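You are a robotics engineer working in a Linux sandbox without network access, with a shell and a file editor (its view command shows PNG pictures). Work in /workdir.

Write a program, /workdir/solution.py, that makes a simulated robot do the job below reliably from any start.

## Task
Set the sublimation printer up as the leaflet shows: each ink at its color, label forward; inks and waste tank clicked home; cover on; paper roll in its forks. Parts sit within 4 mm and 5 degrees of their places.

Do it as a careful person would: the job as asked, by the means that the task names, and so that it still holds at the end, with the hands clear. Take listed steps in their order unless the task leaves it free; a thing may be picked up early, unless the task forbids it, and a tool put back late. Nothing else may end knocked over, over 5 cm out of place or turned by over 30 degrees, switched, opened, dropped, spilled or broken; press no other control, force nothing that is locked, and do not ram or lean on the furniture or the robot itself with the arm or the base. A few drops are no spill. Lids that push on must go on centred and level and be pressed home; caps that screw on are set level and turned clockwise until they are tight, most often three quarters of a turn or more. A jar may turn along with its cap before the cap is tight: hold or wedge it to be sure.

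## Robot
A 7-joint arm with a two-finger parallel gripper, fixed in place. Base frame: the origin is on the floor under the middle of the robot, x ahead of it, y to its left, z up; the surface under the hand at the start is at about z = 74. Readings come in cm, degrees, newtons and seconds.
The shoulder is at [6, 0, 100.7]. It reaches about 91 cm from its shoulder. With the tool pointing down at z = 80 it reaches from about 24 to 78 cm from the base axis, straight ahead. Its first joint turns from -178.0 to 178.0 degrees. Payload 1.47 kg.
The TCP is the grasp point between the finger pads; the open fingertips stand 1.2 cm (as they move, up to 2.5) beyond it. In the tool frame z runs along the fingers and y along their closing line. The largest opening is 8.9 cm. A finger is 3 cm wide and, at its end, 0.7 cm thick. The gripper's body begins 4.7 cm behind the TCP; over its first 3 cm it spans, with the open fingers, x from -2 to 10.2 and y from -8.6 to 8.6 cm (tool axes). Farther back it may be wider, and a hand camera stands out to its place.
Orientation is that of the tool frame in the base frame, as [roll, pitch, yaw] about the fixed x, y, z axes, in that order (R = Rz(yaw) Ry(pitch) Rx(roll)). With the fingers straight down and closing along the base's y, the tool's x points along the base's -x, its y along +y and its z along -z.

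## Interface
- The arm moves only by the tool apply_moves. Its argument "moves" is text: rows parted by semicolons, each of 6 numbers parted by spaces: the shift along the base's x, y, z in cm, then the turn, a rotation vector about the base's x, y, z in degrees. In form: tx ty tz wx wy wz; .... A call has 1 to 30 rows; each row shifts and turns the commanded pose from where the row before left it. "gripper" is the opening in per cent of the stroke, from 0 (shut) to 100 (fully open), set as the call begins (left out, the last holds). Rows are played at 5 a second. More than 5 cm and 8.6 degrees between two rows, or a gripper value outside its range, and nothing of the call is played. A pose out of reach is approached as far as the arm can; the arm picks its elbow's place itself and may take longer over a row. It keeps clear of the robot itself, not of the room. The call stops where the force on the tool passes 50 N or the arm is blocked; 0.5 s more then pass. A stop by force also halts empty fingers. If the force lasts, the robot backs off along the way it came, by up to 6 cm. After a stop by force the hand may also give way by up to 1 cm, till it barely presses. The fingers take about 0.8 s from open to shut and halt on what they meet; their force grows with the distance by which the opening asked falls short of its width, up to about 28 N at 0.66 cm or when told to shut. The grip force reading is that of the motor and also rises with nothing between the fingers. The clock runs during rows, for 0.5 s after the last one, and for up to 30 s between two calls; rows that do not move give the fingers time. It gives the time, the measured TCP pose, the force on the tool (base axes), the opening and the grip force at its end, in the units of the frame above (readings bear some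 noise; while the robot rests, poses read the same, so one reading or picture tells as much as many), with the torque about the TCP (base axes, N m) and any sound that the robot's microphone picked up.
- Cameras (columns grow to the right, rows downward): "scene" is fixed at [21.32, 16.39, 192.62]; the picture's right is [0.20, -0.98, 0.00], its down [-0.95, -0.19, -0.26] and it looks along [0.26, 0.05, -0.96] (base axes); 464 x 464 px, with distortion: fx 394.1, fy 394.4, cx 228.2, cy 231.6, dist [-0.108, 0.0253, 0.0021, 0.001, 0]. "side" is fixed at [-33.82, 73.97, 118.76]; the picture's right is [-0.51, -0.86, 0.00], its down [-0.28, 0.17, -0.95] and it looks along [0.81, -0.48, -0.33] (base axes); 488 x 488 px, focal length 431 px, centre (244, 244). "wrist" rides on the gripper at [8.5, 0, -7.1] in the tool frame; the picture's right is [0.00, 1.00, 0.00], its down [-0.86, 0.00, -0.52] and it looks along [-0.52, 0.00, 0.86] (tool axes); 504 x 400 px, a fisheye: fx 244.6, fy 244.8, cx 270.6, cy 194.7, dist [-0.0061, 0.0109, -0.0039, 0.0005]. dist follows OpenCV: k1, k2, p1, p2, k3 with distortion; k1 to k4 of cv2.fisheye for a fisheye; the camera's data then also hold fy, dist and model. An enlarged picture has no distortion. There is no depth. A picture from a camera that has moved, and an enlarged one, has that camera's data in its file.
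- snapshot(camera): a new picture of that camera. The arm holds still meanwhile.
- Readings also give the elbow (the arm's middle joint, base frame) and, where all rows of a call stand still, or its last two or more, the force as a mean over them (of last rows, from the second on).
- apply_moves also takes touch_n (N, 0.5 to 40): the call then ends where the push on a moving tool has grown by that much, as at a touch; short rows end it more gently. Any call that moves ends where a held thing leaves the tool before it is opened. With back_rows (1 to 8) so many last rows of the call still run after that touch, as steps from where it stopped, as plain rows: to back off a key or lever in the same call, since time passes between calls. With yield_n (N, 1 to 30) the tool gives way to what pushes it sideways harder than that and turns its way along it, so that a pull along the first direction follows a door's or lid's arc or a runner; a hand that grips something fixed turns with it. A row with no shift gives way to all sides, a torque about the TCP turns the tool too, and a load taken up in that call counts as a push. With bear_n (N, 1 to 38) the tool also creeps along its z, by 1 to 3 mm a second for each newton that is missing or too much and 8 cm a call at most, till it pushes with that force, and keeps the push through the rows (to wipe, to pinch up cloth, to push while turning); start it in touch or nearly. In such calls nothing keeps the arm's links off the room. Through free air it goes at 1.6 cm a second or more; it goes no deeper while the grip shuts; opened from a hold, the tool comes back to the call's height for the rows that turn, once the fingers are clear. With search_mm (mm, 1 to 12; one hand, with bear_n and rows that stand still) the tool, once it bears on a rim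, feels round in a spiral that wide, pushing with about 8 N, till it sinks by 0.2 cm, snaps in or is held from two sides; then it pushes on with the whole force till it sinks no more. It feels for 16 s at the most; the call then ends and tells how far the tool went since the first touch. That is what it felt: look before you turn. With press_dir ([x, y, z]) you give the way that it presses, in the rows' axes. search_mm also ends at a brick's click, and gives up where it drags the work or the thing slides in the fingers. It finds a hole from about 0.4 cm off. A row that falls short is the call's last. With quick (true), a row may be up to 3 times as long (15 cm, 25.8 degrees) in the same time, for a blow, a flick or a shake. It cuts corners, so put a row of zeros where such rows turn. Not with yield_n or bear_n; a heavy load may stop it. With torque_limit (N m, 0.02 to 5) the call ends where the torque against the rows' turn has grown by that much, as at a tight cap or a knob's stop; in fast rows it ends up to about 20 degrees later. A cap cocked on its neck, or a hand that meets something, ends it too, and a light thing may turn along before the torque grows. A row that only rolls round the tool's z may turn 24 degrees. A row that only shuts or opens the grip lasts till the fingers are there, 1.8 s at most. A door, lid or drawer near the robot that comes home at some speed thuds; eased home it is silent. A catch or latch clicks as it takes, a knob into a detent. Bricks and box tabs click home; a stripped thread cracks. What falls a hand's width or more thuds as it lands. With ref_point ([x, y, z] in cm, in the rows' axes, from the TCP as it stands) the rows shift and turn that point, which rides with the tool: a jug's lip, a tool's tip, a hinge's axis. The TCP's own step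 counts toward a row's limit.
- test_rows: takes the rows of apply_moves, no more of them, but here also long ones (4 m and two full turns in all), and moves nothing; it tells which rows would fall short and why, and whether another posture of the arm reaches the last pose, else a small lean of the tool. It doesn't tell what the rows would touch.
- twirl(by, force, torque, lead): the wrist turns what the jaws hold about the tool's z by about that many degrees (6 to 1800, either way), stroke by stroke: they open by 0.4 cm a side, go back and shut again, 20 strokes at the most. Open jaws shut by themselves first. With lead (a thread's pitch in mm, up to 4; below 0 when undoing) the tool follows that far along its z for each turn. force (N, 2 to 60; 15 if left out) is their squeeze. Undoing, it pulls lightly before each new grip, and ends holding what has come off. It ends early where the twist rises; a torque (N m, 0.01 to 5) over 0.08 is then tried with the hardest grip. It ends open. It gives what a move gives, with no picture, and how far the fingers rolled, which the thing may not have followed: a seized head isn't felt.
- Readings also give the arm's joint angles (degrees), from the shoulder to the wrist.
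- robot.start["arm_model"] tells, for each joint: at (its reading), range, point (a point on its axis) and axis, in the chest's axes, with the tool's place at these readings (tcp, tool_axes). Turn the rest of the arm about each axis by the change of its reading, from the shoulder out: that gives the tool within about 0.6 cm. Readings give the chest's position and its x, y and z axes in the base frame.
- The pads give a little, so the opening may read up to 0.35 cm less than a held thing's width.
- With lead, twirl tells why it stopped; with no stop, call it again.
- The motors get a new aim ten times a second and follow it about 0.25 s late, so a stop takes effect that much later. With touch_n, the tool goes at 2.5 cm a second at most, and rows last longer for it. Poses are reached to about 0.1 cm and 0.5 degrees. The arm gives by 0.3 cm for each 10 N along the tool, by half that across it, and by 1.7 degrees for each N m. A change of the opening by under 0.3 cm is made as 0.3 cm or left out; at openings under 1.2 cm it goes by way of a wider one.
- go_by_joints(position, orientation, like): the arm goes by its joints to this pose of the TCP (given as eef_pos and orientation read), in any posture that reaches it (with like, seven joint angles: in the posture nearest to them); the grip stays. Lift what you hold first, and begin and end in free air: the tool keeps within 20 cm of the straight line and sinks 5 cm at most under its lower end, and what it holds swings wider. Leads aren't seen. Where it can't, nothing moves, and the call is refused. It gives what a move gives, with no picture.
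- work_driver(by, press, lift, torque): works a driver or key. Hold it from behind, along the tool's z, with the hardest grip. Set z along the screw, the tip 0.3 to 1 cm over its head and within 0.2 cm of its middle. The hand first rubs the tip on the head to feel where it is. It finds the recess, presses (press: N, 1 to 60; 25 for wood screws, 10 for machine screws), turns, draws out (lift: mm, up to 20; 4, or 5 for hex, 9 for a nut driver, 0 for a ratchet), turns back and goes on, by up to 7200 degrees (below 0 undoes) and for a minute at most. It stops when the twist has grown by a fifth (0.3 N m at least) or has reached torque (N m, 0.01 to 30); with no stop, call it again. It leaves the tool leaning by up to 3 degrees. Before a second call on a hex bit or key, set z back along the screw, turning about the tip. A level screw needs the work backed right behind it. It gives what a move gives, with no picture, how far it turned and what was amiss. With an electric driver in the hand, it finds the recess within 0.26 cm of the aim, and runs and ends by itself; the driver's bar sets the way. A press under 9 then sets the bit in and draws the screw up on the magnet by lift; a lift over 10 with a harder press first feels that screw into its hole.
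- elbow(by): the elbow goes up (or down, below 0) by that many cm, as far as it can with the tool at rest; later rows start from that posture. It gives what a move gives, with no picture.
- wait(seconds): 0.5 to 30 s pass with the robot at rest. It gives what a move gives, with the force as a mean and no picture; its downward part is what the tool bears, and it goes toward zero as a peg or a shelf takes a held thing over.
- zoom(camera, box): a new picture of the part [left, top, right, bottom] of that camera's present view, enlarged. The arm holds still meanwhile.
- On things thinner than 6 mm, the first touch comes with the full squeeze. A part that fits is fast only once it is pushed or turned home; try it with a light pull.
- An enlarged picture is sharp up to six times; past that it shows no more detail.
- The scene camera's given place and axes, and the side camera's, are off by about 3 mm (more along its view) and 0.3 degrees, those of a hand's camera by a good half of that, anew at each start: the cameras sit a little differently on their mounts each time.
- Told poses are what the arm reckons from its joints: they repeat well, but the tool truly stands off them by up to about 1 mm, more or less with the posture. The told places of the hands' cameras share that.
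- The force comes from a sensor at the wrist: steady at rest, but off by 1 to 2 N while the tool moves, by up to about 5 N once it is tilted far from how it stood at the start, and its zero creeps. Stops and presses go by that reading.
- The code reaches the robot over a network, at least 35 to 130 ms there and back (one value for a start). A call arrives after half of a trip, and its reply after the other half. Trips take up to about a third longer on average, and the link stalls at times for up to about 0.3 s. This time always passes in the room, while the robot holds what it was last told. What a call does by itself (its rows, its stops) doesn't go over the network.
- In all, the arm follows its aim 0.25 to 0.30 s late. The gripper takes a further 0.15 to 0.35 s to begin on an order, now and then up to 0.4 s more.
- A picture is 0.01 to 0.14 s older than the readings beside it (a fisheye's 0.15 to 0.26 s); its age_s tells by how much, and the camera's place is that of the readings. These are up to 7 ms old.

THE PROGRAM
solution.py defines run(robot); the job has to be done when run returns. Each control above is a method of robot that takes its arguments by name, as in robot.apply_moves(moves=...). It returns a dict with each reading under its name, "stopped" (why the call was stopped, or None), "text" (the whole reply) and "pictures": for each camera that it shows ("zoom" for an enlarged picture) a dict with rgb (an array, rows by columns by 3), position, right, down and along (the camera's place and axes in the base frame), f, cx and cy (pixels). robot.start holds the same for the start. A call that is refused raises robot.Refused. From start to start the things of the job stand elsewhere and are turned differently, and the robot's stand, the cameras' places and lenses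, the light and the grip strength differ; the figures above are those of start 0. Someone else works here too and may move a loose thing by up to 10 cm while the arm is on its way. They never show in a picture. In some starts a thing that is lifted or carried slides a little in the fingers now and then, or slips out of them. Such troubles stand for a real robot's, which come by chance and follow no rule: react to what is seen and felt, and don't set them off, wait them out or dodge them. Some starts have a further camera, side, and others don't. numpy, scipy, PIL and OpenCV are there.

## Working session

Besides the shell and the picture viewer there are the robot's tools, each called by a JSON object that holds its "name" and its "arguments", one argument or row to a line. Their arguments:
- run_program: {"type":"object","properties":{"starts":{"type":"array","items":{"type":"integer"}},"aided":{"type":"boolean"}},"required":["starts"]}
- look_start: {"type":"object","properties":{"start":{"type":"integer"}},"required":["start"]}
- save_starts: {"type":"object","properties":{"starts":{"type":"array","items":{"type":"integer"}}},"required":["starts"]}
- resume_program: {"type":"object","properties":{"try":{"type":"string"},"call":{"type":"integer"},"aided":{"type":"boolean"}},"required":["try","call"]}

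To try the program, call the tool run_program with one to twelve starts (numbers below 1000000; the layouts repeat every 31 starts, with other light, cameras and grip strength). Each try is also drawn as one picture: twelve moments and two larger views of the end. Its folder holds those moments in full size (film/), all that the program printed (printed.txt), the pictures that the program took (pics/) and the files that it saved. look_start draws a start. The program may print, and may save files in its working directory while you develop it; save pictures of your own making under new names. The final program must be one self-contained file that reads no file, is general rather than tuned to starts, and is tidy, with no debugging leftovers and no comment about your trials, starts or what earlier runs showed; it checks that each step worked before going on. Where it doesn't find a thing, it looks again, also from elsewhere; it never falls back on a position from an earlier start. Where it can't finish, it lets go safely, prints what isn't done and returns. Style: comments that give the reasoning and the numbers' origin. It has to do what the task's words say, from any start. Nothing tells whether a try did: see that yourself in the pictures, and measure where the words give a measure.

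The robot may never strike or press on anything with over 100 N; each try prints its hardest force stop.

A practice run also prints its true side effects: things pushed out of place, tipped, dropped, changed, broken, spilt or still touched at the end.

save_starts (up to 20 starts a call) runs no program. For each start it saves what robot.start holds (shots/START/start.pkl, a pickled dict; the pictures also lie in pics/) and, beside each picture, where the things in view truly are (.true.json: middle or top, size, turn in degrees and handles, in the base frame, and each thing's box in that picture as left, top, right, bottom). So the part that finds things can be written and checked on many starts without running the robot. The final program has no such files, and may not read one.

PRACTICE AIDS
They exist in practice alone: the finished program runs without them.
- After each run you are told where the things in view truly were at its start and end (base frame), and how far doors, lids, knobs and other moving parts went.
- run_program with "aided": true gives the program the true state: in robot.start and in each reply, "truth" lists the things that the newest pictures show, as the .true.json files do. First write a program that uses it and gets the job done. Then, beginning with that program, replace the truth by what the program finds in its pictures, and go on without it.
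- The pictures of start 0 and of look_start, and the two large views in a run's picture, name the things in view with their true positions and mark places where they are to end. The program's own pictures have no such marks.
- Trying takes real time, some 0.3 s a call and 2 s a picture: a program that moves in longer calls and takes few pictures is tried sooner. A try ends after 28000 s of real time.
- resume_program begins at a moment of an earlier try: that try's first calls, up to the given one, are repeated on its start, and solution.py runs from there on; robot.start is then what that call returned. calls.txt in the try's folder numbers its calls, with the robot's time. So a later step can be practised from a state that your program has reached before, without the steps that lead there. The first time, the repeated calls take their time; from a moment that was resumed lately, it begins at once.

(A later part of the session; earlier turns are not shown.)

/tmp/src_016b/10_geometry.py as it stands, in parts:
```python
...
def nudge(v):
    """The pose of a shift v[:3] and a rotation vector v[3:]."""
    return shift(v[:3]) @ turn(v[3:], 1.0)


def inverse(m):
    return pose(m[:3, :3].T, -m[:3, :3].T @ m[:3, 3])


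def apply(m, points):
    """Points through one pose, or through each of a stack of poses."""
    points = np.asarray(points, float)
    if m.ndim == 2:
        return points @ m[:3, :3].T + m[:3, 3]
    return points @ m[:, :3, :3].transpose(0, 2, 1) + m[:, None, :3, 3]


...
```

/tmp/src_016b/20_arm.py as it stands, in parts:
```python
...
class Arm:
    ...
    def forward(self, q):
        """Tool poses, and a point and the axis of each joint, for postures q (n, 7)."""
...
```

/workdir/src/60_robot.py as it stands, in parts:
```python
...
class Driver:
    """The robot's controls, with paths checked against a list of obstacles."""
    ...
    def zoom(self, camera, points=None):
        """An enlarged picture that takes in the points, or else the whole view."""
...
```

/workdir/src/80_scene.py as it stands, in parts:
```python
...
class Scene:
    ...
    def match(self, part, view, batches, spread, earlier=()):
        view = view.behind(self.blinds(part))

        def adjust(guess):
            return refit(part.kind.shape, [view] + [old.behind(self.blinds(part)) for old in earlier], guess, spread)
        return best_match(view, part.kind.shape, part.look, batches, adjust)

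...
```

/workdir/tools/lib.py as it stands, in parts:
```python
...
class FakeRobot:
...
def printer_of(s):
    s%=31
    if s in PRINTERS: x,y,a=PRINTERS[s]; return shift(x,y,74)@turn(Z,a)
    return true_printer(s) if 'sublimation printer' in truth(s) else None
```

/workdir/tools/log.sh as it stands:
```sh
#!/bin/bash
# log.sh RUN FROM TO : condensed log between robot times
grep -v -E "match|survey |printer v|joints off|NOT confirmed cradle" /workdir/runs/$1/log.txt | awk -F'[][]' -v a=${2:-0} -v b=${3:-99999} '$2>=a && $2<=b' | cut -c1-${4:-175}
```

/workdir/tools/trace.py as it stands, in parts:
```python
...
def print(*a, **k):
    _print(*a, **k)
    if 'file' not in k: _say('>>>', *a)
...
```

```bash
cd /workdir && awk -F'[][]' '$2>=650 && $2<=770' runs/017_start7/log.txt | cut -c1-170 | head -90; cat tools/show.py
```

```text
[652]   match magenta ink v76 level 0.91 [ 4.4   3.37 11.83 -0.98  0.19  0.  ]
[652]   match magenta ink v76 loose 0.94 [ 4.42  3.34 11.85 -0.98  0.18  0.  ]
[652]   label True x up
[652] TAKE magenta ink
[652] PLAN magenta ink 1 cost 4.1 w 5.0 lean 30/60 drop 2.7 home [ 49.  20.   0.  97. -30.  74. 116.] [ 11.  13.   3. 111.  48.  95.  46.]
[659]   match magenta ink v77 level 0.87 [ 4.67  3.29 11.85 -0.98  0.19  0.  ]
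[659]   match magenta ink v77 loose 0.87 [ 4.67  3.29 11.85 -0.98  0.19  0.  ]
[671] SET_DOWN 
[677]   in hand v78 [0. 0. 0. 0. 0. 0.] w 5.01
[686] ADVANCE magenta ink
[691]   NOT confirmed magenta ink
[691] >>> magenta ink: it isn't where it was
[691] RECOVER 
[692] SURVEY
[695]   printer v80 0.88 [ 0.04  0.   -0.01 -0.   -0.    0.03]
[695]   match waste tank v85 level 0.67 [ 27.04 -16.88  -0.01  -0.21  -0.3  128.68]
[695]   match waste tank v85 loose 0.81 [ 27.08 -16.82  -0.02  -1.69  -1.47 128.44]
[695]   match paper roll v86 loose 0.83 [38.86 10.61  3.59  3.61 -0.32 88.18]
[695]   NOT confirmed cradle
[695]   match cover v82 level 0.89 [-25.78   7.03  -0.01  -0.1   -0.05  87.36]
[695]   match cover v82 loose 0.89 [-25.82   7.05  -0.13  -0.47   0.1   87.4 ]
[695]   match magenta ink v81 level 0.75 [  -7.42   -5.34   10.7    -0.03   -0.1  -179.74]
[695]   match magenta ink v81 level 0.79 [  -7.22   -5.43   11.45   -0.12   -0.1  -179.65]
[695]   match magenta ink v83 level 0.86 [  -7.44   -5.33   10.7    -0.05   -0.09 -179.77]
[695]   match magenta ink v83 level 0.85 [  -7.2    -5.45   11.45   -0.13   -0.05 -179.59]
[695]   match magenta ink v84 level 0.63 [  -7.43   -5.33   10.7    -0.04   -0.08 -179.19]
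[695]   match magenta ink v84 level 0.62 [  -7.19   -5.5    11.45   -0.07   -0.07 -179.83]
[695]   survey black ink [-13.66  -5.27   7.68   1.14   0.57  -0.2 ]
[695]   survey cyan ink [-10.87  -5.05   7.37   1.77   0.81  -0.98]
[695]   survey magenta ink [  -7.44   -5.33   10.7    -0.05   -0.09 -179.77]
[695]   survey yellow ink [-4.76 -5.19  7.46  0.55 -0.36 -0.34]
[695]   survey cover [-25.79   7.05  -0.    -0.03  -0.06  87.32]
[695]   survey waste tank [ 27.05 -16.92  -0.    -0.1   -0.21 127.9 ]
[695]   survey paper roll [38.86 10.55  3.71  0.06 -0.13 88.06]
[695]   survey cradle [38.86 10.55 -0.03  0.06 -0.13 88.06]
[695] ADVANCE magenta ink
[708]   match magenta ink v87 level 0.72 [  -7.69   -4.62   10.69   -0.08   -0.2  -178.63]
[708]   match magenta ink v87 loose 0.89 [  -7.67   -5.02   10.01   -1.34   -1.67 -179.47]
[708]   label True [-7.67 -5.02 10.01  1.34  1.67  0.53]
[708]   offset magenta ink [0.24 0.11 2.41] 2.2 deg
[708] PRESS magenta ink
[708]   offset magenta ink [0.24 0.11 2.41] 2.2 deg
[715]     apply_moves z 93.36 F [-1.  -0.1  0.4] w 0.00  stopped in row 6: the force on the tool 
[717]     apply_moves z 93.22 F [-2.5 -0.5 10.5] w 0.00  
[719]     apply_moves z 92.59 F [-3.6 -1.4 13.7] w 0.00  
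[720]     apply_moves z 92.51 F [-3.7 -1.2 18.4] w 0.00  
[721]     apply_moves z 92.45 F [-4.2 -1.  23.5] w 0.00  
[722]     apply_moves z 91.69 F [-0.9  2.1 15. ] w 0.00  
[723]     apply_moves z 91.21 F [-1.9  1.6 14.8] w 0.00  
[724]     apply_moves z 90.97 F [-0.7  0.5 17.7] w 0.00 snap 
[726] ADVANCE magenta ink
[731]   NOT confirmed magenta ink
[731] >>> magenta ink: it isn't where it was
[731] RECOVER 
[733] SURVEY
[734]   printer v89 0.89 [ 0.05  0.   -0.01 -0.   -0.    0.03]
[734]   match waste tank v94 level 0.70 [ 27.11 -16.89  -0.01  -0.12  -0.26 126.21]
[734]   match waste tank v94 loose 0.84 [ 27.17 -16.82  -0.09  -2.44  -0.45 128.17]
[734]   match paper roll v95 loose 0.83 [38.87 10.62  3.57 -1.63 -0.37 88.16]
[734]   NOT confirmed cradle
[734]   match cover v91 level 0.87 [-25.79   7.02  -0.01  -0.1   -0.04  87.38]
[734]   match cover v91 loose 0.87 [-25.83   7.05  -0.14  -0.52   0.07  87.38]
[734]   match cradle v90 level 0.27 [ -36.69  -24.83    0.     -0.06   -0.1  -177.31]
[734]   match magenta ink v90 level 0.68 [ -6.72  -5.78  10.7   -0.16  -0.06 179.33]
[734]   match magenta ink v90 level 0.60 [ -6.72  -5.82  11.45  -0.01  -0.04 179.96]
[734]   match magenta ink v92 level 0.53 [ -7.04  -6.1   10.7   -0.04  -0.06 161.4 ]
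[734]   match magenta ink v92 level 0.64 [ -6.47  -5.92  11.45  -0.14  -0.07 179.93]
[734]   match magenta ink v93 level 0.40 [ -7.02  -5.88  10.7   -0.05  -0.06 172.57]
[734]   match magenta ink v93 level 0.31 [  -6.35   -6.14   11.45   -0.06   -0.05 -162.13]
[734]   survey black ink [-13.66  -5.27   7.68   1.14   0.57  -0.2 ]
[734]   survey cyan ink [-10.87  -5.05   7.37   1.77   0.81  -0.98]
[734]   survey magenta ink [ -6.72  -5.78  10.7   -0.16  -0.06 179.33]
[734]   survey yellow ink [-4.76 -5.19  7.46  0.55 -0.36 -0.34]
[734]   survey cover [-25.79   7.05  -0.    -0.03  -0.06  87.32]
[734]   survey waste tank [ 27.05 -16.92  -0.    -0.1   -0.21 127.9 ]
[734]   survey paper roll [38.86 10.55  3.71  0.06 -0.13 88.06]
[734]   survey cradle [38.86 10.55 -0.03  0.06 -0.13 88.06]
[734] ADVANCE magenta ink
[744]   NOT confirmed magenta ink
[744] >>> magenta ink: it isn't where it was
[744] RECOVER 
[746] SURVEY
[749]   printer v97 0.89 [ 0.05  0.   -0.01 -0.   -0.    0.03]
[749]   match waste tank v102 level 0.67 [ 27.12 -16.91  -0.01  -0.18  -0.23 127.28]
[749]   match waste tank v102 loose 0.85 [ 27.17 -16.8   -0.07  -2.6   -0.75 128.16]
[749]   match paper roll v103 loose 0.83 [38.87 10.62  3.56  3.91 -0.35 88.17]
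[749]   NOT confirmed cradle
[749]   match cover v99 level 0.87 [-25.79   7.02  -0.01  -0.1   -0.04  87.42]
[749]   match cover v99 loose 0.87 [-25.83   7.05  -0.14  -0.53   0.11  87.43]
[749]   match magenta ink v98 level 0.33 [-6.86 -5.09 13.21 90.08  0.06  8.99]
"""show.py run [view numbers...] -> /tmp/a.png"""
exec(open('/workdir/tools/lib.py').read())
def mkbox(h,f): return Box(*[(-a,a) for a in h],f)
def load_view(r):
    return View(dict(f=r['f'],cx=r['cx'],cy=r['cy'],rgb=cv2.imdecode(r['jpg'],1)),r['camera'],[mkbox(*b) for b in r['blinds']])
def views_of(run): return pickle.load(open(glob.glob(f'/workdir/runs/{run}*/views.pkl')[0] if not os.path.exists(f'/workdir/runs/{run}/views.pkl') else f'/workdir/runs/{run}/views.pkl','rb'))
if __name__=='__main__' and len(sys.argv)>1 and 'show' in sys.argv[0]:
    V=views_of(sys.argv[1]); ns=[]
    for a in sys.argv[2:]: ns+=list(range(int(a.split('-')[0]),min(len(V),int(a.split('-')[-1])+1)))
    ns=ns or range(len(V)); ims=[]
    size=504 if len(ns)<=6 else 400 if len(ns)<=16 else 260 if len(ns)<=42 else 200
    for n in ns:
        r=V[n]; v=load_view(r); best={}
        for k,name,sc,P in r['marks']:
            if sc>best.get(name,(0.25,))[0]: best[name]=(sc,k,P)
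        im=(255*(cv2.imdecode(r['jpg'],1)/255.)**0.75).astype(np.uint8)
        im=draw(v,[(globals()[k].shape,P,(0,255,0) if sc>.45 else (255,0,0)) for sc,k,P in best.values()],im)
        im=cv2.resize(im,(size,size),interpolation=cv2.INTER_AREA)
        cv2.putText(im,f"{n} "+' '.join(f"{a[:3]}{b[0]:.2f}" for a,b in best.items()),(2,13),0,.42,(255,255,0),1,cv2.LINE_AA); ims.append(im)
    save('/tmp/a.png',mont(ims,min(len(ims),1850//size)))
```

```bash
cd /workdir && awk '$0 ~ /./' runs/017_start7/calls.txt | awk 'NR>=415 && NR<=450' | cut -c1-220
```

```text
415 618.2 s wait
416 618.3 s zoom
417 620.0 s apply_moves
418 621.2 s apply_moves
419 624.6 s apply_moves
420 625.8 s apply_moves
421 626.9 s apply_moves
422 629.1 s apply_moves
423 630.3 s apply_moves
424 631.5 s apply_moves
425 632.6 s go_by_joints
426 633.9 s go_by_joints
427 635.0 s wait
428 636.5 s apply_moves
429 639.0 s go_by_joints
430 639.1 s zoom
431 639.4 s zoom
432 639.5 s zoom
433 639.6 s zoom
434 639.7 s zoom
435 639.8 s zoom
436 639.9 s zoom
437 647.1 s apply_moves
438 649.0 s go_by_joints
439 650.6 s go_by_joints
440 651.6 s wait
441 651.7 s zoom
442 654.5 s apply_moves
443 656.0 s go_by_joints
444 657.5 s go_by_joints
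445 658.3 s apply_moves
446 659.4 s wait
447 659.4 s zoom
448 661.2 s apply_moves
449 662.4 s apply_moves
450 665.7 s apply_moves
```

```bash
cd /workdir && python tools/show.py 017_start7 78 79 87 88 96 104
```

```text
(no output)
```

View /tmp/a.png

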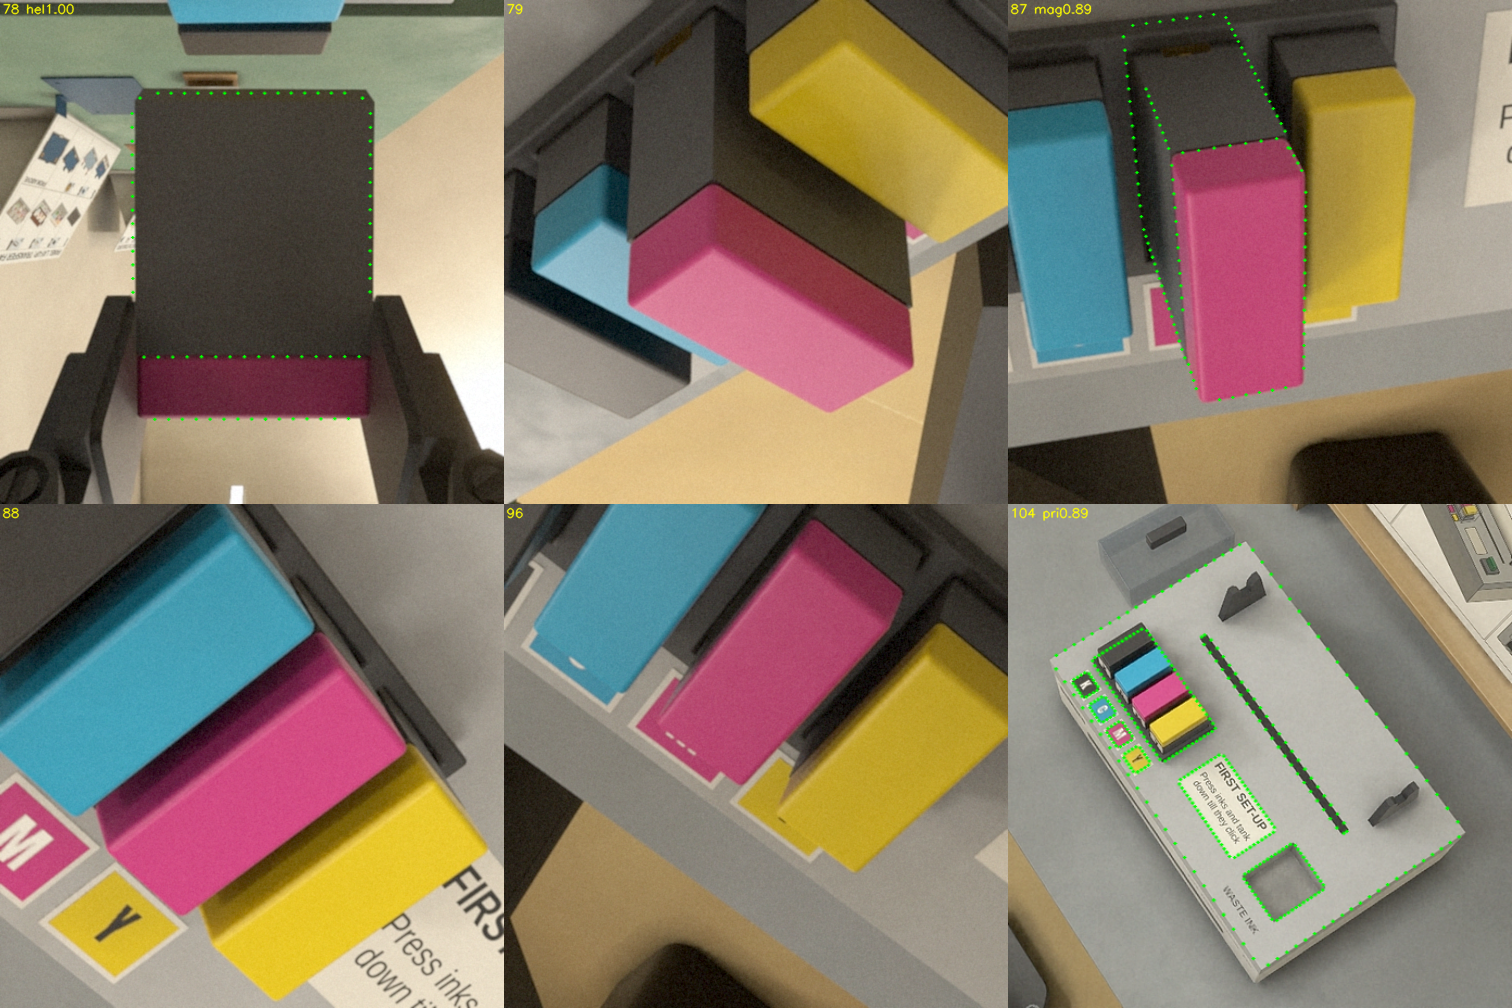

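```bash
cd /workdir && awk -F'[][]' '$2<=130' runs/017_start26/log.txt | grep -E "black|ADVANCE|SURVEY|printer \[" | cut -c1-150 | head -60; python tools/show.py 017_start26 5-22
```

```text
[26] printer [ 48.28 -18.99  74.16  -0.01   0.02 -90.05] mount [-0.06  0.07 -0.09  0.02  0.13 -0.03] ['black ink', 'cyan ink', 'magenta ink', 'yellow 
[26] SURVEY
[28]   match black ink v5 level 0.71 [-31.82 -24.44   2.5   90.    -0.14 -88.91]
[28]   match black ink v6 level 0.41 [-22.24  -1.01  -0.    -0.09  -0.02 158.53]
[28]   match black ink v7 level 0.65 [ -3.08 -24.55   2.5   90.01  -0.18 -90.35]
[28]   match black ink v8 level 0.52 [-10.49 -12.65   2.5   89.98   0.03  90.1 ]
[28]   match black ink v9 level 0.51 [  9.52 -12.73   0.    -0.    -0.05  91.37]
[28]   match black ink v10 level 0.34 [ 21.98  21.75   2.5   90.01   0.03 -90.46]
[28]   survey black ink [-31.82 -24.44   2.5   90.    -0.14 -88.91]
[28] ADVANCE black ink
[64]   NOT confirmed black ink
[64] >>> black ink: it isn't where it was
[65] SURVEY
[68]   match black ink v15 level 0.26 [-12.89 -26.33   1.1    0.94   0.34   0.  ]
[68]   match black ink v13 level 0.72 [-34.66 -24.49   0.    -0.01   0.09  90.7 ]
[68]   match black ink v14 level 0.38 [-22.25  -1.03  -0.    -0.05  -0.04 158.45]
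[68]   match black ink v15 level 0.64 [ -3.07 -24.56   2.5   90.02  -0.18 -90.42]
[68]   match black ink v16 level 0.57 [-10.2  -12.65   2.5   89.98   0.02  90.13]
[68]   match black ink v17 level 0.53 [  9.48 -12.77  -0.    -0.03  -0.02  89.99]
[68]   match black ink v18 level 0.40 [ 21.8   21.75   2.5   90.03   0.   -90.41]
[68]   survey black ink [-34.66 -24.49   0.    -0.01   0.09  90.7 ]
[68] ADVANCE black ink
[89]   NOT confirmed black ink
[89] >>> black ink: it isn't where it was
[91] SURVEY
[92]   match black ink v23 level 0.29 [-11.69 -25.88   1.1    0.95   0.32   0.  ]
[92]   match black ink v24 level 0.28 [-12.44 -14.33   1.1    1.     0.04   0.  ]
[92]   match black ink v21 level 0.73 [-40.02 -24.63   2.5   89.98  -0.1   90.31]
[92]   match black ink v22 level 0.35 [-15.25  21.79   2.5   90.02   0.01 -90.2 ]
[92]   match black ink v23 level 0.63 [ -3.06 -24.56   2.5   90.03  -0.15 -90.43]
[92]   match black ink v24 level 0.41 [ -5.92 -12.75   0.     0.01  -0.    91.8 ]
[92]   match black ink v25 level 0.47 [  9.5  -12.73  -0.    -0.03  -0.03  91.55]
[92]   match black ink v26 level 0.41 [ 22.01  21.74   2.5   90.03   0.01 -90.58]
[92]   survey black ink [-40.02 -24.63   2.5   89.98  -0.1   90.31]
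[92] ADVANCE black ink
[114]   NOT confirmed black ink
[114] >>> black ink: it isn't where it was
[115] SURVEY
[117]   match black ink v31 level 0.25 [-13.   -26.35   1.1    0.94   0.33   0.  ]
[117]   match black ink v29 level 0.69 [-29.08 -23.98   2.5   90.01   0.02 -81.56]
[117]   match black ink v30 level 0.37 [-22.23  -1.     0.    -0.05  -0.01 158.61]
[117]   match black ink v31 level 0.60 [ -3.54 -24.57   2.5   89.99  -0.1  -90.68]
[117]   match black ink v32 level 0.42 [ -5.88 -12.75   0.     0.01   0.    91.62]
[117]   match black ink v33 level 0.39 [ 11.45 -12.69  -0.    -0.03   0.01  92.44]
[117]   match black ink v34 level 0.39 [ 22.04  21.74   2.5   90.01   0.02 -90.57]
[117]   survey black ink [-29.08 -23.98   2.5   90.01   0.02 -81.56]
[117] ADVANCE cyan ink
```

View /tmp/a.png

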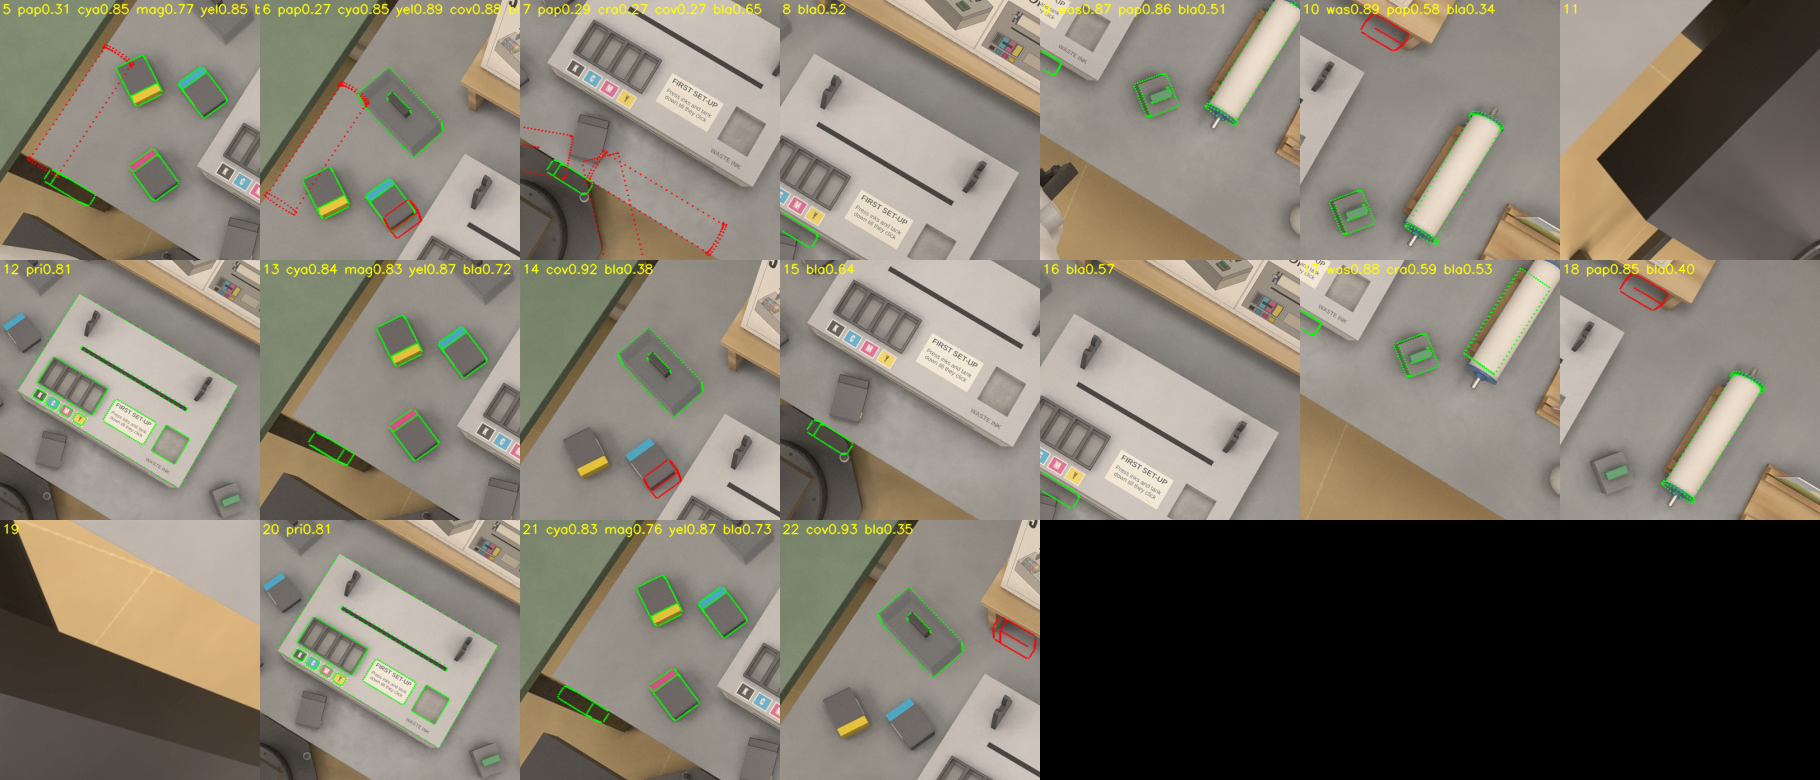

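```bash
cd /workdir && tools/log.sh 017_start8 100 200 190 | head -30; echo; tools/log.sh 017_start6 20 420 170 | head -90
```

```text
[107]     apply_moves z 93.21 F [ 0.1 -0.1  0.2] w 0.00  stopped in row 6: the force on the tool 
[110]     apply_moves z 92.68 F [-1.1 -2.2  9.2] w 0.00  
[111]     apply_moves z 92.54 F [-1.  -1.3 12.4] w 0.00  
[112]     apply_moves z 92.47 F [-2.5 -3.4 18. ] w 0.00  
[113]     apply_moves z 92.38 F [-2.1 -2.2 21.2] w 0.00  
[114]     apply_moves z 91.65 F [-1.3 -0.4 15.6] w 0.00  
[115]     apply_moves z 91.26 F [-1.6 -0.7 15.8] w 0.00  
[116]     apply_moves z 90.94 F [-1.   0.2 17.3] w 0.00 snap 
[118] ADVANCE black ink
[124]   offset black ink [ 0.19 -0.1  -0.08] 3.1 deg
[124] ADVANCE cyan ink
[129]   label True x up
[129] TAKE cyan ink
[129] PLAN cyan ink 13 cost 3.1 w 5.0 lean 45/45 drop 1.9 home [  55.   32.   -6.  100.   46.   75. -135.] [27. 25. -7. 89. 43. 89. 56.]
[159] SET_DOWN 
[163]     travel failed the held thing left the tool; the commanded pose is now the measured one [ 39.  22.  -2.  99.  41.  82. -48.] [27. 25. -7. 89. 43. 89. 56.]
[163] >>> cyan ink: the held thing left the tool; the commanded pose is now the measured one
[163] RECOVER 
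[164]     wait z 94.12 F [-0.1  0.1 -0.6] w 0.00 thud, thud 
[166] SURVEY
[169] ADVANCE cyan ink
[169] SURVEY

[20] printer [ 40.48  34.77  74.09  -0.03   0.08 -45.11] mount [-0.07 -0.16  0.04 -0.03  0.03 -0.03] ['black ink', 'cyan ink', 'magenta ink', 'yellow ink']
[20] SURVEY
[22] ADVANCE black ink
[45]   label True x up
[45] TAKE black ink
[45] PLAN black ink 378 cost 4.5 w 5.0 lean 0/0 drop 0.0 [ 3.5  6.  11.8 -1.  -0.   0. ] [  84.   22.    8.  109.   -4.   48. -109.] [ 41.  19.   5. 104.  -2.  58. -89.]
[82] SET_DOWN 
[87]   in hand v13 [0. 0. 0. 0. 0. 0.] w 5.00
[93]     apply_moves z 87.86 F [-0.1  0.3  0.5] w 5.00  stopped in row 10: the force on the tool
[96] ADVANCE black ink
[100] TAKE black ink
[100] PLAN black ink 17 cost 2.9 w 5.0 lean 45/45 drop 1.9 home [ 65.  26.  -1.  92. -42.  82. 123.] [ 38.   2.   4. 128.  51.  65.  58.]
[128] SET_DOWN 
[134]   in hand v16 [0. 0. 0. 0. 0. 0.] w 5.00
[141]     apply_moves z 89.48 F [ 0.4 -1.1 -0.1] w 5.00  stopped in row 14: the force on the tool
[144] ADVANCE black ink
[149]   label True [-13.91  -5.07  17.12 178.42   3.01 178.85]
[149]   offset black ink [0.12 0.23 2.53] 177.0 deg
[149] TAKE black ink
[149] PLAN black ink 58 cost 6.6 w 2.2 lean 29/60 drop 0.0 [  7.   -4.5  13.2  90.    0.  -90. ] [ 84.  28. -33.  83.  16. 102.   7.] [   9.   22.    6.  111.   47.   87.
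[197] SET_DOWN 
[205]   in hand v19 [0. 0. 0. 0. 0. 0.] w 2.18
[210]     apply_moves z 88.42 F [ 0.1 -0.2 -0.2] w 2.18  stopped in row 8: the force on the tool 
[213] ADVANCE black ink
[218] TAKE black ink
[218] PLAN black ink 20 cost 3.2 w 2.2 lean 56/30 drop 1.9 home [ 69.  11.  -1. 116. -49.  85. 132.] [ 84.  30. -34.  85.  19. 100.   3.]
[245] SET_DOWN 
[252]   in hand v22 [-0.05 -0.05  0.61  0.17  0.24 -0.36] w 2.18
[257]     apply_moves z 91.85 F [ 0.  -0.2  0.3] w 2.18  stopped in row 10: the force on the tool
[259]   in hand v23 [ 0.13  0.01 -0.21 -0.01 -1.82  0.04] w 2.18
[266]     apply_moves z 91.83 F [ 0.1 -0.4  0.4] w 2.18  stopped in row 9: the force on the tool 
[268]   in hand v24 [0. 0. 0. 0. 0. 0.] w 2.18
[274]     apply_moves z 92.18 F [ 0.1 -0.1  0.6] w 2.18  stopped in row 9: the force on the tool 
[276]   in hand v25 [0. 0. 0. 0. 0. 0.] w 2.18
[281]     apply_moves z 92.15 F [ 0.  -0.4  0. ] w 2.18  stopped in row 8: the force on the tool 
[284]   in hand v26 [0. 0. 0. 0. 0. 0.] w 2.18
[289]     apply_moves z 92.17 F [ 0.4 -0.4 -0.2] w 2.18  stopped in row 8: the force on the tool 
[291]   in hand v27 [0. 0. 0. 0. 0. 0.] w 2.18
[297]     apply_moves z 91.85 F [ 0.5 -0.6  0.1] w 2.18  stopped in row 10: the force on the tool
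[300]   in hand v28 [0. 0. 0. 0. 0. 0.] w 2.18
[304]     apply_moves z 92.18 F [ 0.4 -0.2  0.1] w 2.18  stopped in row 8: the force on the tool 
[305] >>> black ink: it doesn't go in
[305] RECOVER 
[318]     apply_moves z 88.70 F [0.2 0.4 0.7] w 2.18  stopped in row 19: the force on the tool
[321] SURVEY
[325] ADVANCE black ink
[332] TAKE black ink
[332] PLAN black ink 11 cost 3.1 w 2.2 lean 60/30 drop 1.9 home [ 71.  13.  -2. 116. -51.  88. 135.] [ 84.  30. -34.  85.  19. 100.   3.]
[354] SET_DOWN 
[362]   in hand v38 [ 0.33 -0.04  0.2   0.   -0.46 -0.17] w 2.18
[369]     apply_moves z 91.68 F [0.3 0.1 0.6] w 2.18  stopped in row 10: the force on the tool
[372]   in hand v39 [0. 0. 0. 0. 0. 0.] w 2.18
[376]     apply_moves z 91.69 F [ 0.3 -0.2  0.5] w 2.18  stopped in row 10: the force on the tool
[378]   in hand v40 [0. 0. 0. 0. 0. 0.] w 2.18
[385]     apply_moves z 91.83 F [ 0.  -0.2  0.1] w 2.18  stopped in row 10: the force on the tool
[387]   in hand v41 [0. 0. 0. 0. 0. 0.] w 2.18
[393]     apply_moves z 91.81 F [ 0.5 -0.1  0.6] w 2.18  stopped in row 9: the force on the tool 
[395]   in hand v42 [0. 0. 0. 0. 0. 0.] w 2.18
[401]     apply_moves z 91.83 F [ 0.1 -0.4  0.8] w 2.18  stopped in row 10: the force on the tool
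[403]   in hand v43 [0. 0. 0. 0. 0. 0.] w 2.18
[408]     apply_moves z 91.68 F [ 0.3 -0.1  0.4] w 2.18  stopped in row 10: the force on the tool
[410]   in hand v44 [0. 0. 0. 0. 0. 0.] w 2.18
[415]     apply_moves z 91.82 F [0.  0.2 0.6] w 2.18  stopped in row 10: the force on the tool
[416] >>> black ink: it doesn't go in
[416] RECOVER 
```

View /workdir/runs/017_start8/film.png

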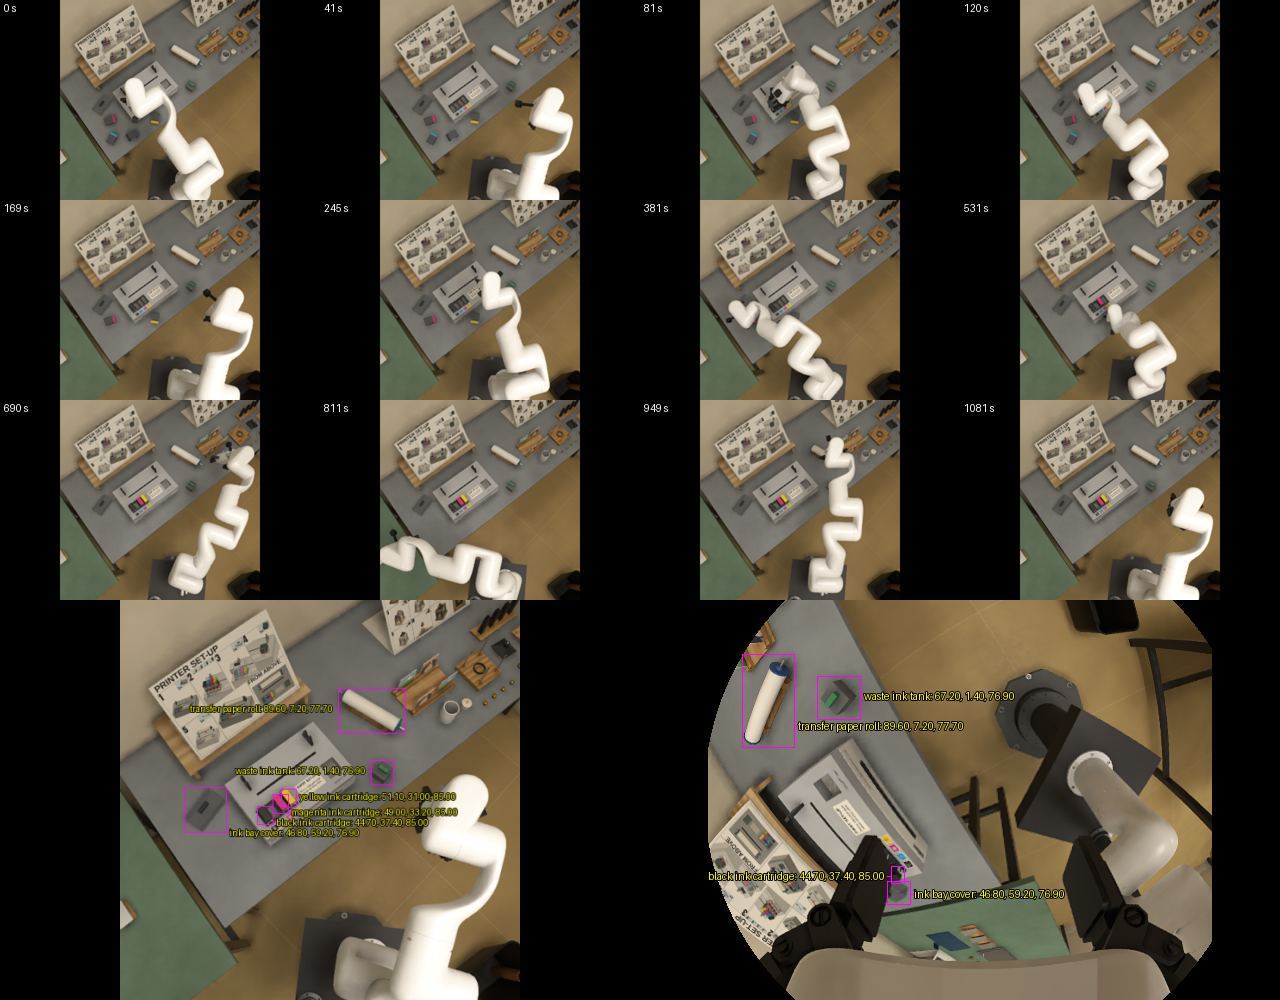

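```bash
cd /workdir && cat > /tmp/f.py <<'EOF'
exec(open('/workdir/tools/lib.py').read())
np.set_printoptions(precision=2,suppress=True)
d=Driver(FakeRobot(8)); P=printer_of(8)
for q in ([55,32,-6,100,46,75,-135],[39,22,-2,99,41,82,-48],[27,25,-7,89,43,89,56]):
    T=inverse(P)@d.arm.forward(np.array(q,float))[0][0]; print(T[:3,3],T[:3,2])
print(apply(inverse(P),[58.2,47.7,1.1]),apply(inverse(P),[25.4,49.1,75.1]))
EOF
python /tmp/f.py; sed -n 88,108p runs/017_start8/calls.txt; ls runs/017_start8 runs/017_start8/film; grep -n "thud" runs/01[5-7]*/log.txt | cut -c1-140
```

```text
[-33.95  -9.82  10.41] [-0.63 -0.31 -0.71]
[-23.15  -7.93  19.93] [-0.67 -0.17 -0.72]
[-8.66 -5.18 23.8 ] [-0.7   0.01 -0.71]
[-11.6  11.6 -72.9] [-35.78 -10.61   1.1 ]
88 137.8 s go_by_joints
89 139.6 s go_by_joints
90 141.3 s go_by_joints
91 143.1 s go_by_joints
92 144.0 s apply_moves
93 145.1 s wait
94 145.2 s zoom
95 147.0 s apply_moves
96 148.2 s apply_moves
97 151.7 s apply_moves
98 152.9 s apply_moves
99 154.2 s apply_moves
100 156.2 s apply_moves
101 157.4 s apply_moves
102 158.9 s apply_moves
103 160.0 s go_by_joints
104 161.7 s go_by_joints
105 163.4 s go_by_joints
106 164.5 s wait
107 166.2 s apply_moves
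108 168.8 s go_by_joints
runs/017_start8:
calls.txt
film
film.png
log.txt
pics
printed.txt
solution.py
views.pkl

runs/017_start8/film:
00_0s.png
01_41s.png
02_81s.png
03_120s.png
04_169s.png
05_245s.png
06_381s.png
07_531s.png
08_690s.png
09_811s.png
10_949s.png
11_1081s.png
runs/017_start8/log.txt:76:[164]     wait z 94.12 F [-0.1  0.1 -0.6] w 0.00 thud, thud 
```

```bash
cd /workdir && for d in runs/01[5-7]*; do echo "$d takes $(grep -c SET_DOWN $d/log.txt) slides $(grep 'in hand' $d/log.txt | grep -v -c '\[0. 0. 0. 0. 0. 0.\]')"; grep -E ">>>.*(left the tool|in the fingers)" -B1 $d/log.txt | grep -v "^--" | grep -E ">>>|travel" | cut -c1-150; done; tools/log.sh 017_start15 20 130 | head -30
```

```text
runs/015_start1 takes 8 slides 8
[453] >>> cover: stopped in row 4: the held thing left the tool; the commanded pose is now the measured one
[491] >>> cover: stopped in row 1: the held thing left the tool; the commanded pose is now the measured one
runs/015_start10 takes 2 slides 0
runs/015_start4 takes 14 slides 6
[408] >>> yellow ink: it has turned in the fingers
[824]     travel failed the held thing left the tool; the commanded pose is now the measured one [-35.  43.  -2.  63.   2.  74.  30.] [-34.  29.   4. 
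[824] >>> waste tank: the held thing left the tool; the commanded pose is now the measured one
runs/015_start9 takes 9 slides 2
[168] >>> cyan ink: it isn't in the fingers
runs/016_start10 takes 8 slides 0
runs/016_start11 takes 6 slides 8
runs/016_start13 takes 12 slides 9
[304]     travel failed the held thing left the tool; the commanded pose is now the measured one [ 68.  19.   5. 114.  -2.  47.  13.] [ 20.   6.   3. 
[304] >>> cyan ink: the held thing left the tool; the commanded pose is now the measured one
[507] >>> yellow ink: stopped in row 4: the held thing left the tool; the commanded pose is now the measured one
runs/016_start2 takes 9 slides 4
[503] >>> cover: it isn't in the fingers
runs/016_start3 takes 11 slides 4
runs/016_start7 takes 20 slides 36
[203] >>> cyan ink: stopped in row 4: the held thing left the tool; the commanded pose is now the measured one
[378]     travel failed the held thing left the tool; the commanded pose is now the measured one [64. 44. 10. 61. -7. 76.  3.] [  36.   20.   -1.  101
[378] >>> magenta ink: the held thing left the tool; the commanded pose is now the measured one
runs/017_start0 takes 12 slides 0
runs/017_start15 takes 12 slides 0
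[67] >>> black ink: it isn't in the fingers
runs/017_start26 takes 5 slides 0
[238]     travel failed the held thing left the tool; the commanded pose is now the measured one [ 56.  22. -18. 124. -21.  90. 159.] [-36.  -3.   2. 
[238] >>> magenta ink: the held thing left the tool; the commanded pose is now the measured one
runs/017_start6 takes 11 slides 4
runs/017_start7 takes 9 slides 3
[341] >>> magenta ink: stopped in row 4: the held thing left the tool; the commanded pose is now the measured one
[431] >>> magenta ink: stopped in row 3: the held thing left the tool; the commanded pose is now the measured one
[469] >>> magenta ink: stopped in row 3: the held thing left the tool; the commanded pose is now the measured one
[634]     travel failed the held thing left the tool; the commanded pose is now the measured one [ 41.  16.   1.  95. -15.  77.  94.] [ 11.  13.   3. 
[634] >>> magenta ink: the held thing left the tool; the commanded pose is now the measured one
runs/017_start8 takes 6 slides 0
[163]     travel failed the held thing left the tool; the commanded pose is now the measured one [ 39.  22.  -2.  99.  41.  82. -48.] [27. 25. -7. 89.
[163] >>> cyan ink: the held thing left the tool; the commanded pose is now the measured one
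[345] >>> magenta ink: stopped in row 4: the held thing left the tool; the commanded pose is now the measured one
[23] ADVANCE black ink
[44]   label True x up
[44] TAKE black ink
[44] PLAN black ink 31 cost 3.3 w 5.0 lean 45/45 drop 1.9 home [  75.   10.    7.  135.  109.   19. -131.] [ 31.  12.   5. 116.  47.  70.  57.]
[67] >>> black ink: it isn't in the fingers
[67] RECOVER 
[71] SURVEY
[76] ADVANCE black ink
[86]   label True x up
[86] TAKE black ink
[86] PLAN black ink 419 cost 4.4 w 5.0 lean 0/0 drop 0.0 [ 0.47 -2.75 11.8   0.87 -0.5   0.  ] [ 76.   5.   3. 133.  -0.  42. -30.] [ 32.  10.   3. 116.  -1.  54. -69.]
[119] SET_DOWN 
[123]   in hand v22 [0. 0. 0. 0. 0. 0.] w 4.99
[129]     apply_moves z 87.99 F [-0.1 -0.1  0.7] w 4.99  stopped in row 9: the force on the tool 
```

```bash
cd /workdir && cat > /tmp/f.py <<'EOF'
exec(open('/workdir/tools/lib.py').read())
import re
np.set_printoptions(precision=1,suppress=True)
for f in sorted(glob.glob('runs/01[5-7]*/log.txt')):
    L=open(f).read().split('\n'); s=int(f.split('start')[1].split('/')[0]); d=Driver(FakeRobot(s))
    pl=[l for l in L if re.match(r'\[\d+\] printer \[',l)][0]; v=np.array(pl.split('[')[2].split(']')[0].split(),float); P=nudge(v)
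    for i,l in enumerate(L):
        m=re.match(r'\[(\d+)\] >>> (.*?): .*(left the tool|in the fingers)',l)
        if not m: continue
        name=m.group(2)
        before=[x for x in L[:i] if 'match '+name in x][-1]
        after=[x for x in L[i:] if 'survey '+name in x]; after=[a for a in after if 'None' not in a][:1]
        txt=''
        if 'travel failed' in L[i-1]:
            q=np.array(L[i-1].split('[')[2].split(']')[0].split(),float); T=inverse(P)@d.arm.forward(q)[0][0]; txt=f"tool {T[:3,3]} {T[:3,2]}"
        print(f.split('/')[1],name,m.group(1),'| was',before.split('[')[2][:22],'|',txt,'| now',after[0].split('[')[2] if after else None, [x.split('w ')[1][5:] for x in L[i:i+4] if 'thud' in x])
EOF
python /tmp/f.py
```

```text
015_start1 cover 453 | was  -30.84   10.95   -0.1 |  | now -31.23  10.61  -0.02  -0.15  -0.08 176.6 ] []
015_start1 cover 491 | was -31.33  10.62  -0.14   |  | now -31.25  10.93  -0.02  -0.15   0.   175.07] []
015_start4 yellow ink 408 | was -36.2    0.14   1.02   |  | now -36.2    0.14   1.02   1.     0.01   0.  ] []
015_start4 waste tank 824 | was 24.   -3.65 -0.05 -0.0 | tool [20.1 -3.6 17.9] [-0.  0. -1.] | now   22.69   -2.57   -0.      0.01    0.15 -103.8 ] []
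015_start9 cyan ink 168 | was -26.8    1.4    1.     |  | now -25.96   7.48   1.1    0.28  -0.96  -0.  ] []
016_start13 cyan ink 304 | was -37.9   -5.94   0.85   | tool [-39.2  -2.6  10.4] [-0.  0. -1.] | now -39.14  -7.25   1.09   0.67   0.75   0.  ] []
016_start13 yellow ink 507 | was -31.18   3.27   0.9    |  | now -32.12   0.62   1.1    0.88   0.47  -0.  ] []
016_start2 cover 503 | was  -27.96   13.84   -0.1 |  | now  -25.36    6.18   -0.     -0.06    0.03 -128.59] []
016_start7 cyan ink 203 | was -34.26  -6.97   1.07   |  | now -36.26  -7.05   1.1   -0.36   0.93   0.  ] []
016_start7 magenta ink 378 | was -36.34   8.24   1.14   | tool [-37.6  11.4  18.6] [ 0. -0. -1.] | now -36.82   8.65   1.09  -0.22   0.98   0.  ] []
017_start15 black ink 67 | was -41.09 -11.39   1.01   |  | now -32.34 -15.88   1.1    0.9   -0.44   0.  ] []
017_start26 magenta ink 238 | was -22.18 -16.81   0.8    | tool [-27.6 -14.6  10.1] [ 0.8 -0.3 -0.5] | now -30.59 -19.49   1.1   -0.68   0.73   0.  ] []
017_start7 magenta ink 341 | was -36.34   8.25   1.15   |  | now -36.21   8.26   1.09  -0.44   0.9    0.  ] []
017_start7 magenta ink 431 | was  3.86  6.11 11.78 -1.  |  | now  3.63  6.13 11.8  -1.   -0.01  0.  ] []
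017_start7 magenta ink 469 | was  3.93  6.12 11.86 -1.  |  | now  3.59  6.35 11.8  -1.   -0.09  0.  ] []
017_start7 magenta ink 634 | was  3.71  6.35 11.84 -1.  | tool [-1.1  2.8 23.8] [ 0.2 -0.1 -1. ] | now  4.43  3.37 11.8  -0.98  0.19  0.  ] []
017_start8 cyan ink 163 | was -38.81 -12.12   0.91   | tool [-23.1  -7.9  19.8] [-0.7 -0.2 -0.7] | now None ['thud, thud ']
017_start8 magenta ink 345 | was -33.27   1.31   0.7    |  | now -33.31   0.89   1.1    0.95  -0.32  -0.  ] []
```

```bash
cd /workdir && cat > solution.py <<'EOF'
import cv2, numpy as np
def run(robot):
    print(robot.start["text"][:900])
    ims = []
    for k in range(8):
        r = robot.zoom(camera="scene", box=[60, 130, 290, 360])
        ims.append(r["pictures"]["zoom"]["rgb"]); print(r.get("time"), r.get("heard"))
    cv2.imwrite("seq.png", np.vstack([np.hstack(ims[:4]), np.hstack(ims[4:])])[..., ::-1])
EOF
```

```text
(no output)
```

{"name": "resume_program", "arguments": {
  "try": "017_start8",
  "call": 105
}}

```text
start 8: the program ran to its end; ended at 164 s after 8 calls; force stops 0; side effects: pr cyan on the floor; picture: runs/018_start8/film.png
truly, at the start (base frame, cm): ink bay cover middle [46.8, 59.2, 76.9], turned -28.0 degrees; transfer paper roll middle [89.6, 7.2, 77.7], turned 63.0 degrees; waste ink tank middle [67.2, 1.4, 76.9], turned 59.0 degrees; black ink cartridge middle [29.2, 36.6, 75.1], turned -53.0 degrees; cyan ink cartridge middle [25.4, 49.1, 75.1], turned 161.0 degrees; magenta ink cartridge middle [37.1, 52.6, 75.1], turned 116.0 degrees; yellow ink cartridge middle [42.2, 23.1, 75.1], turned -2.0 degrees; sublimation printer middle [58.2, 31.3, 81.8], turned -45.0 degrees
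truly, at the end (base frame, cm): ink bay cover middle [46.8, 59.2, 76.9], turned -28.0 degrees; transfer paper roll middle [89.6, 7.2, 77.7], turned 63.0 degrees; waste ink tank middle [67.2, 1.4, 76.9], turned 59.0 degrees; black ink cartridge middle [44.7, 37.4, 85.0], turned -45.0 degrees; cyan ink cartridge middle [53.8, 44.4, 3.2], turned 61.0 degrees; magenta ink cartridge middle [37.1, 52.6, 75.1], turned 116.0 degrees; yellow ink cartridge middle [42.2, 23.1, 75.1], turned -2.0 degrees; sublimation printer middle [58.2, 31.3, 81.8], turned -45.0 degrees
time: 163.4
eef_pos: [36.61, 41.95, 94.16]
orientation: [-137.1, -8.0, 67.9]
wrist_force: [0.8, -0.8, -0.4]
ft_torque: [0.06, 0.11, -0.03]
width: 2.45
grasp_force: 1.7
joint angles: [39.1, 22.0, -2.4, 98.6, 40.8, 82.2, -48.5]
elbow: [18.39, 9.79, 125.89]
chest position: [0.0, -0.01, 100.71]
chest axes: [[1.0, -0.0001, -0.0001], [0.0001, 1.0, 0.0001], [0.0001, -0.0001, 1.0]]
heard: thud
stopped: the held thing left the tool; the commanded pose is now the measured one
None None
None None
None None
None None
None None
None None
None None
None None
```

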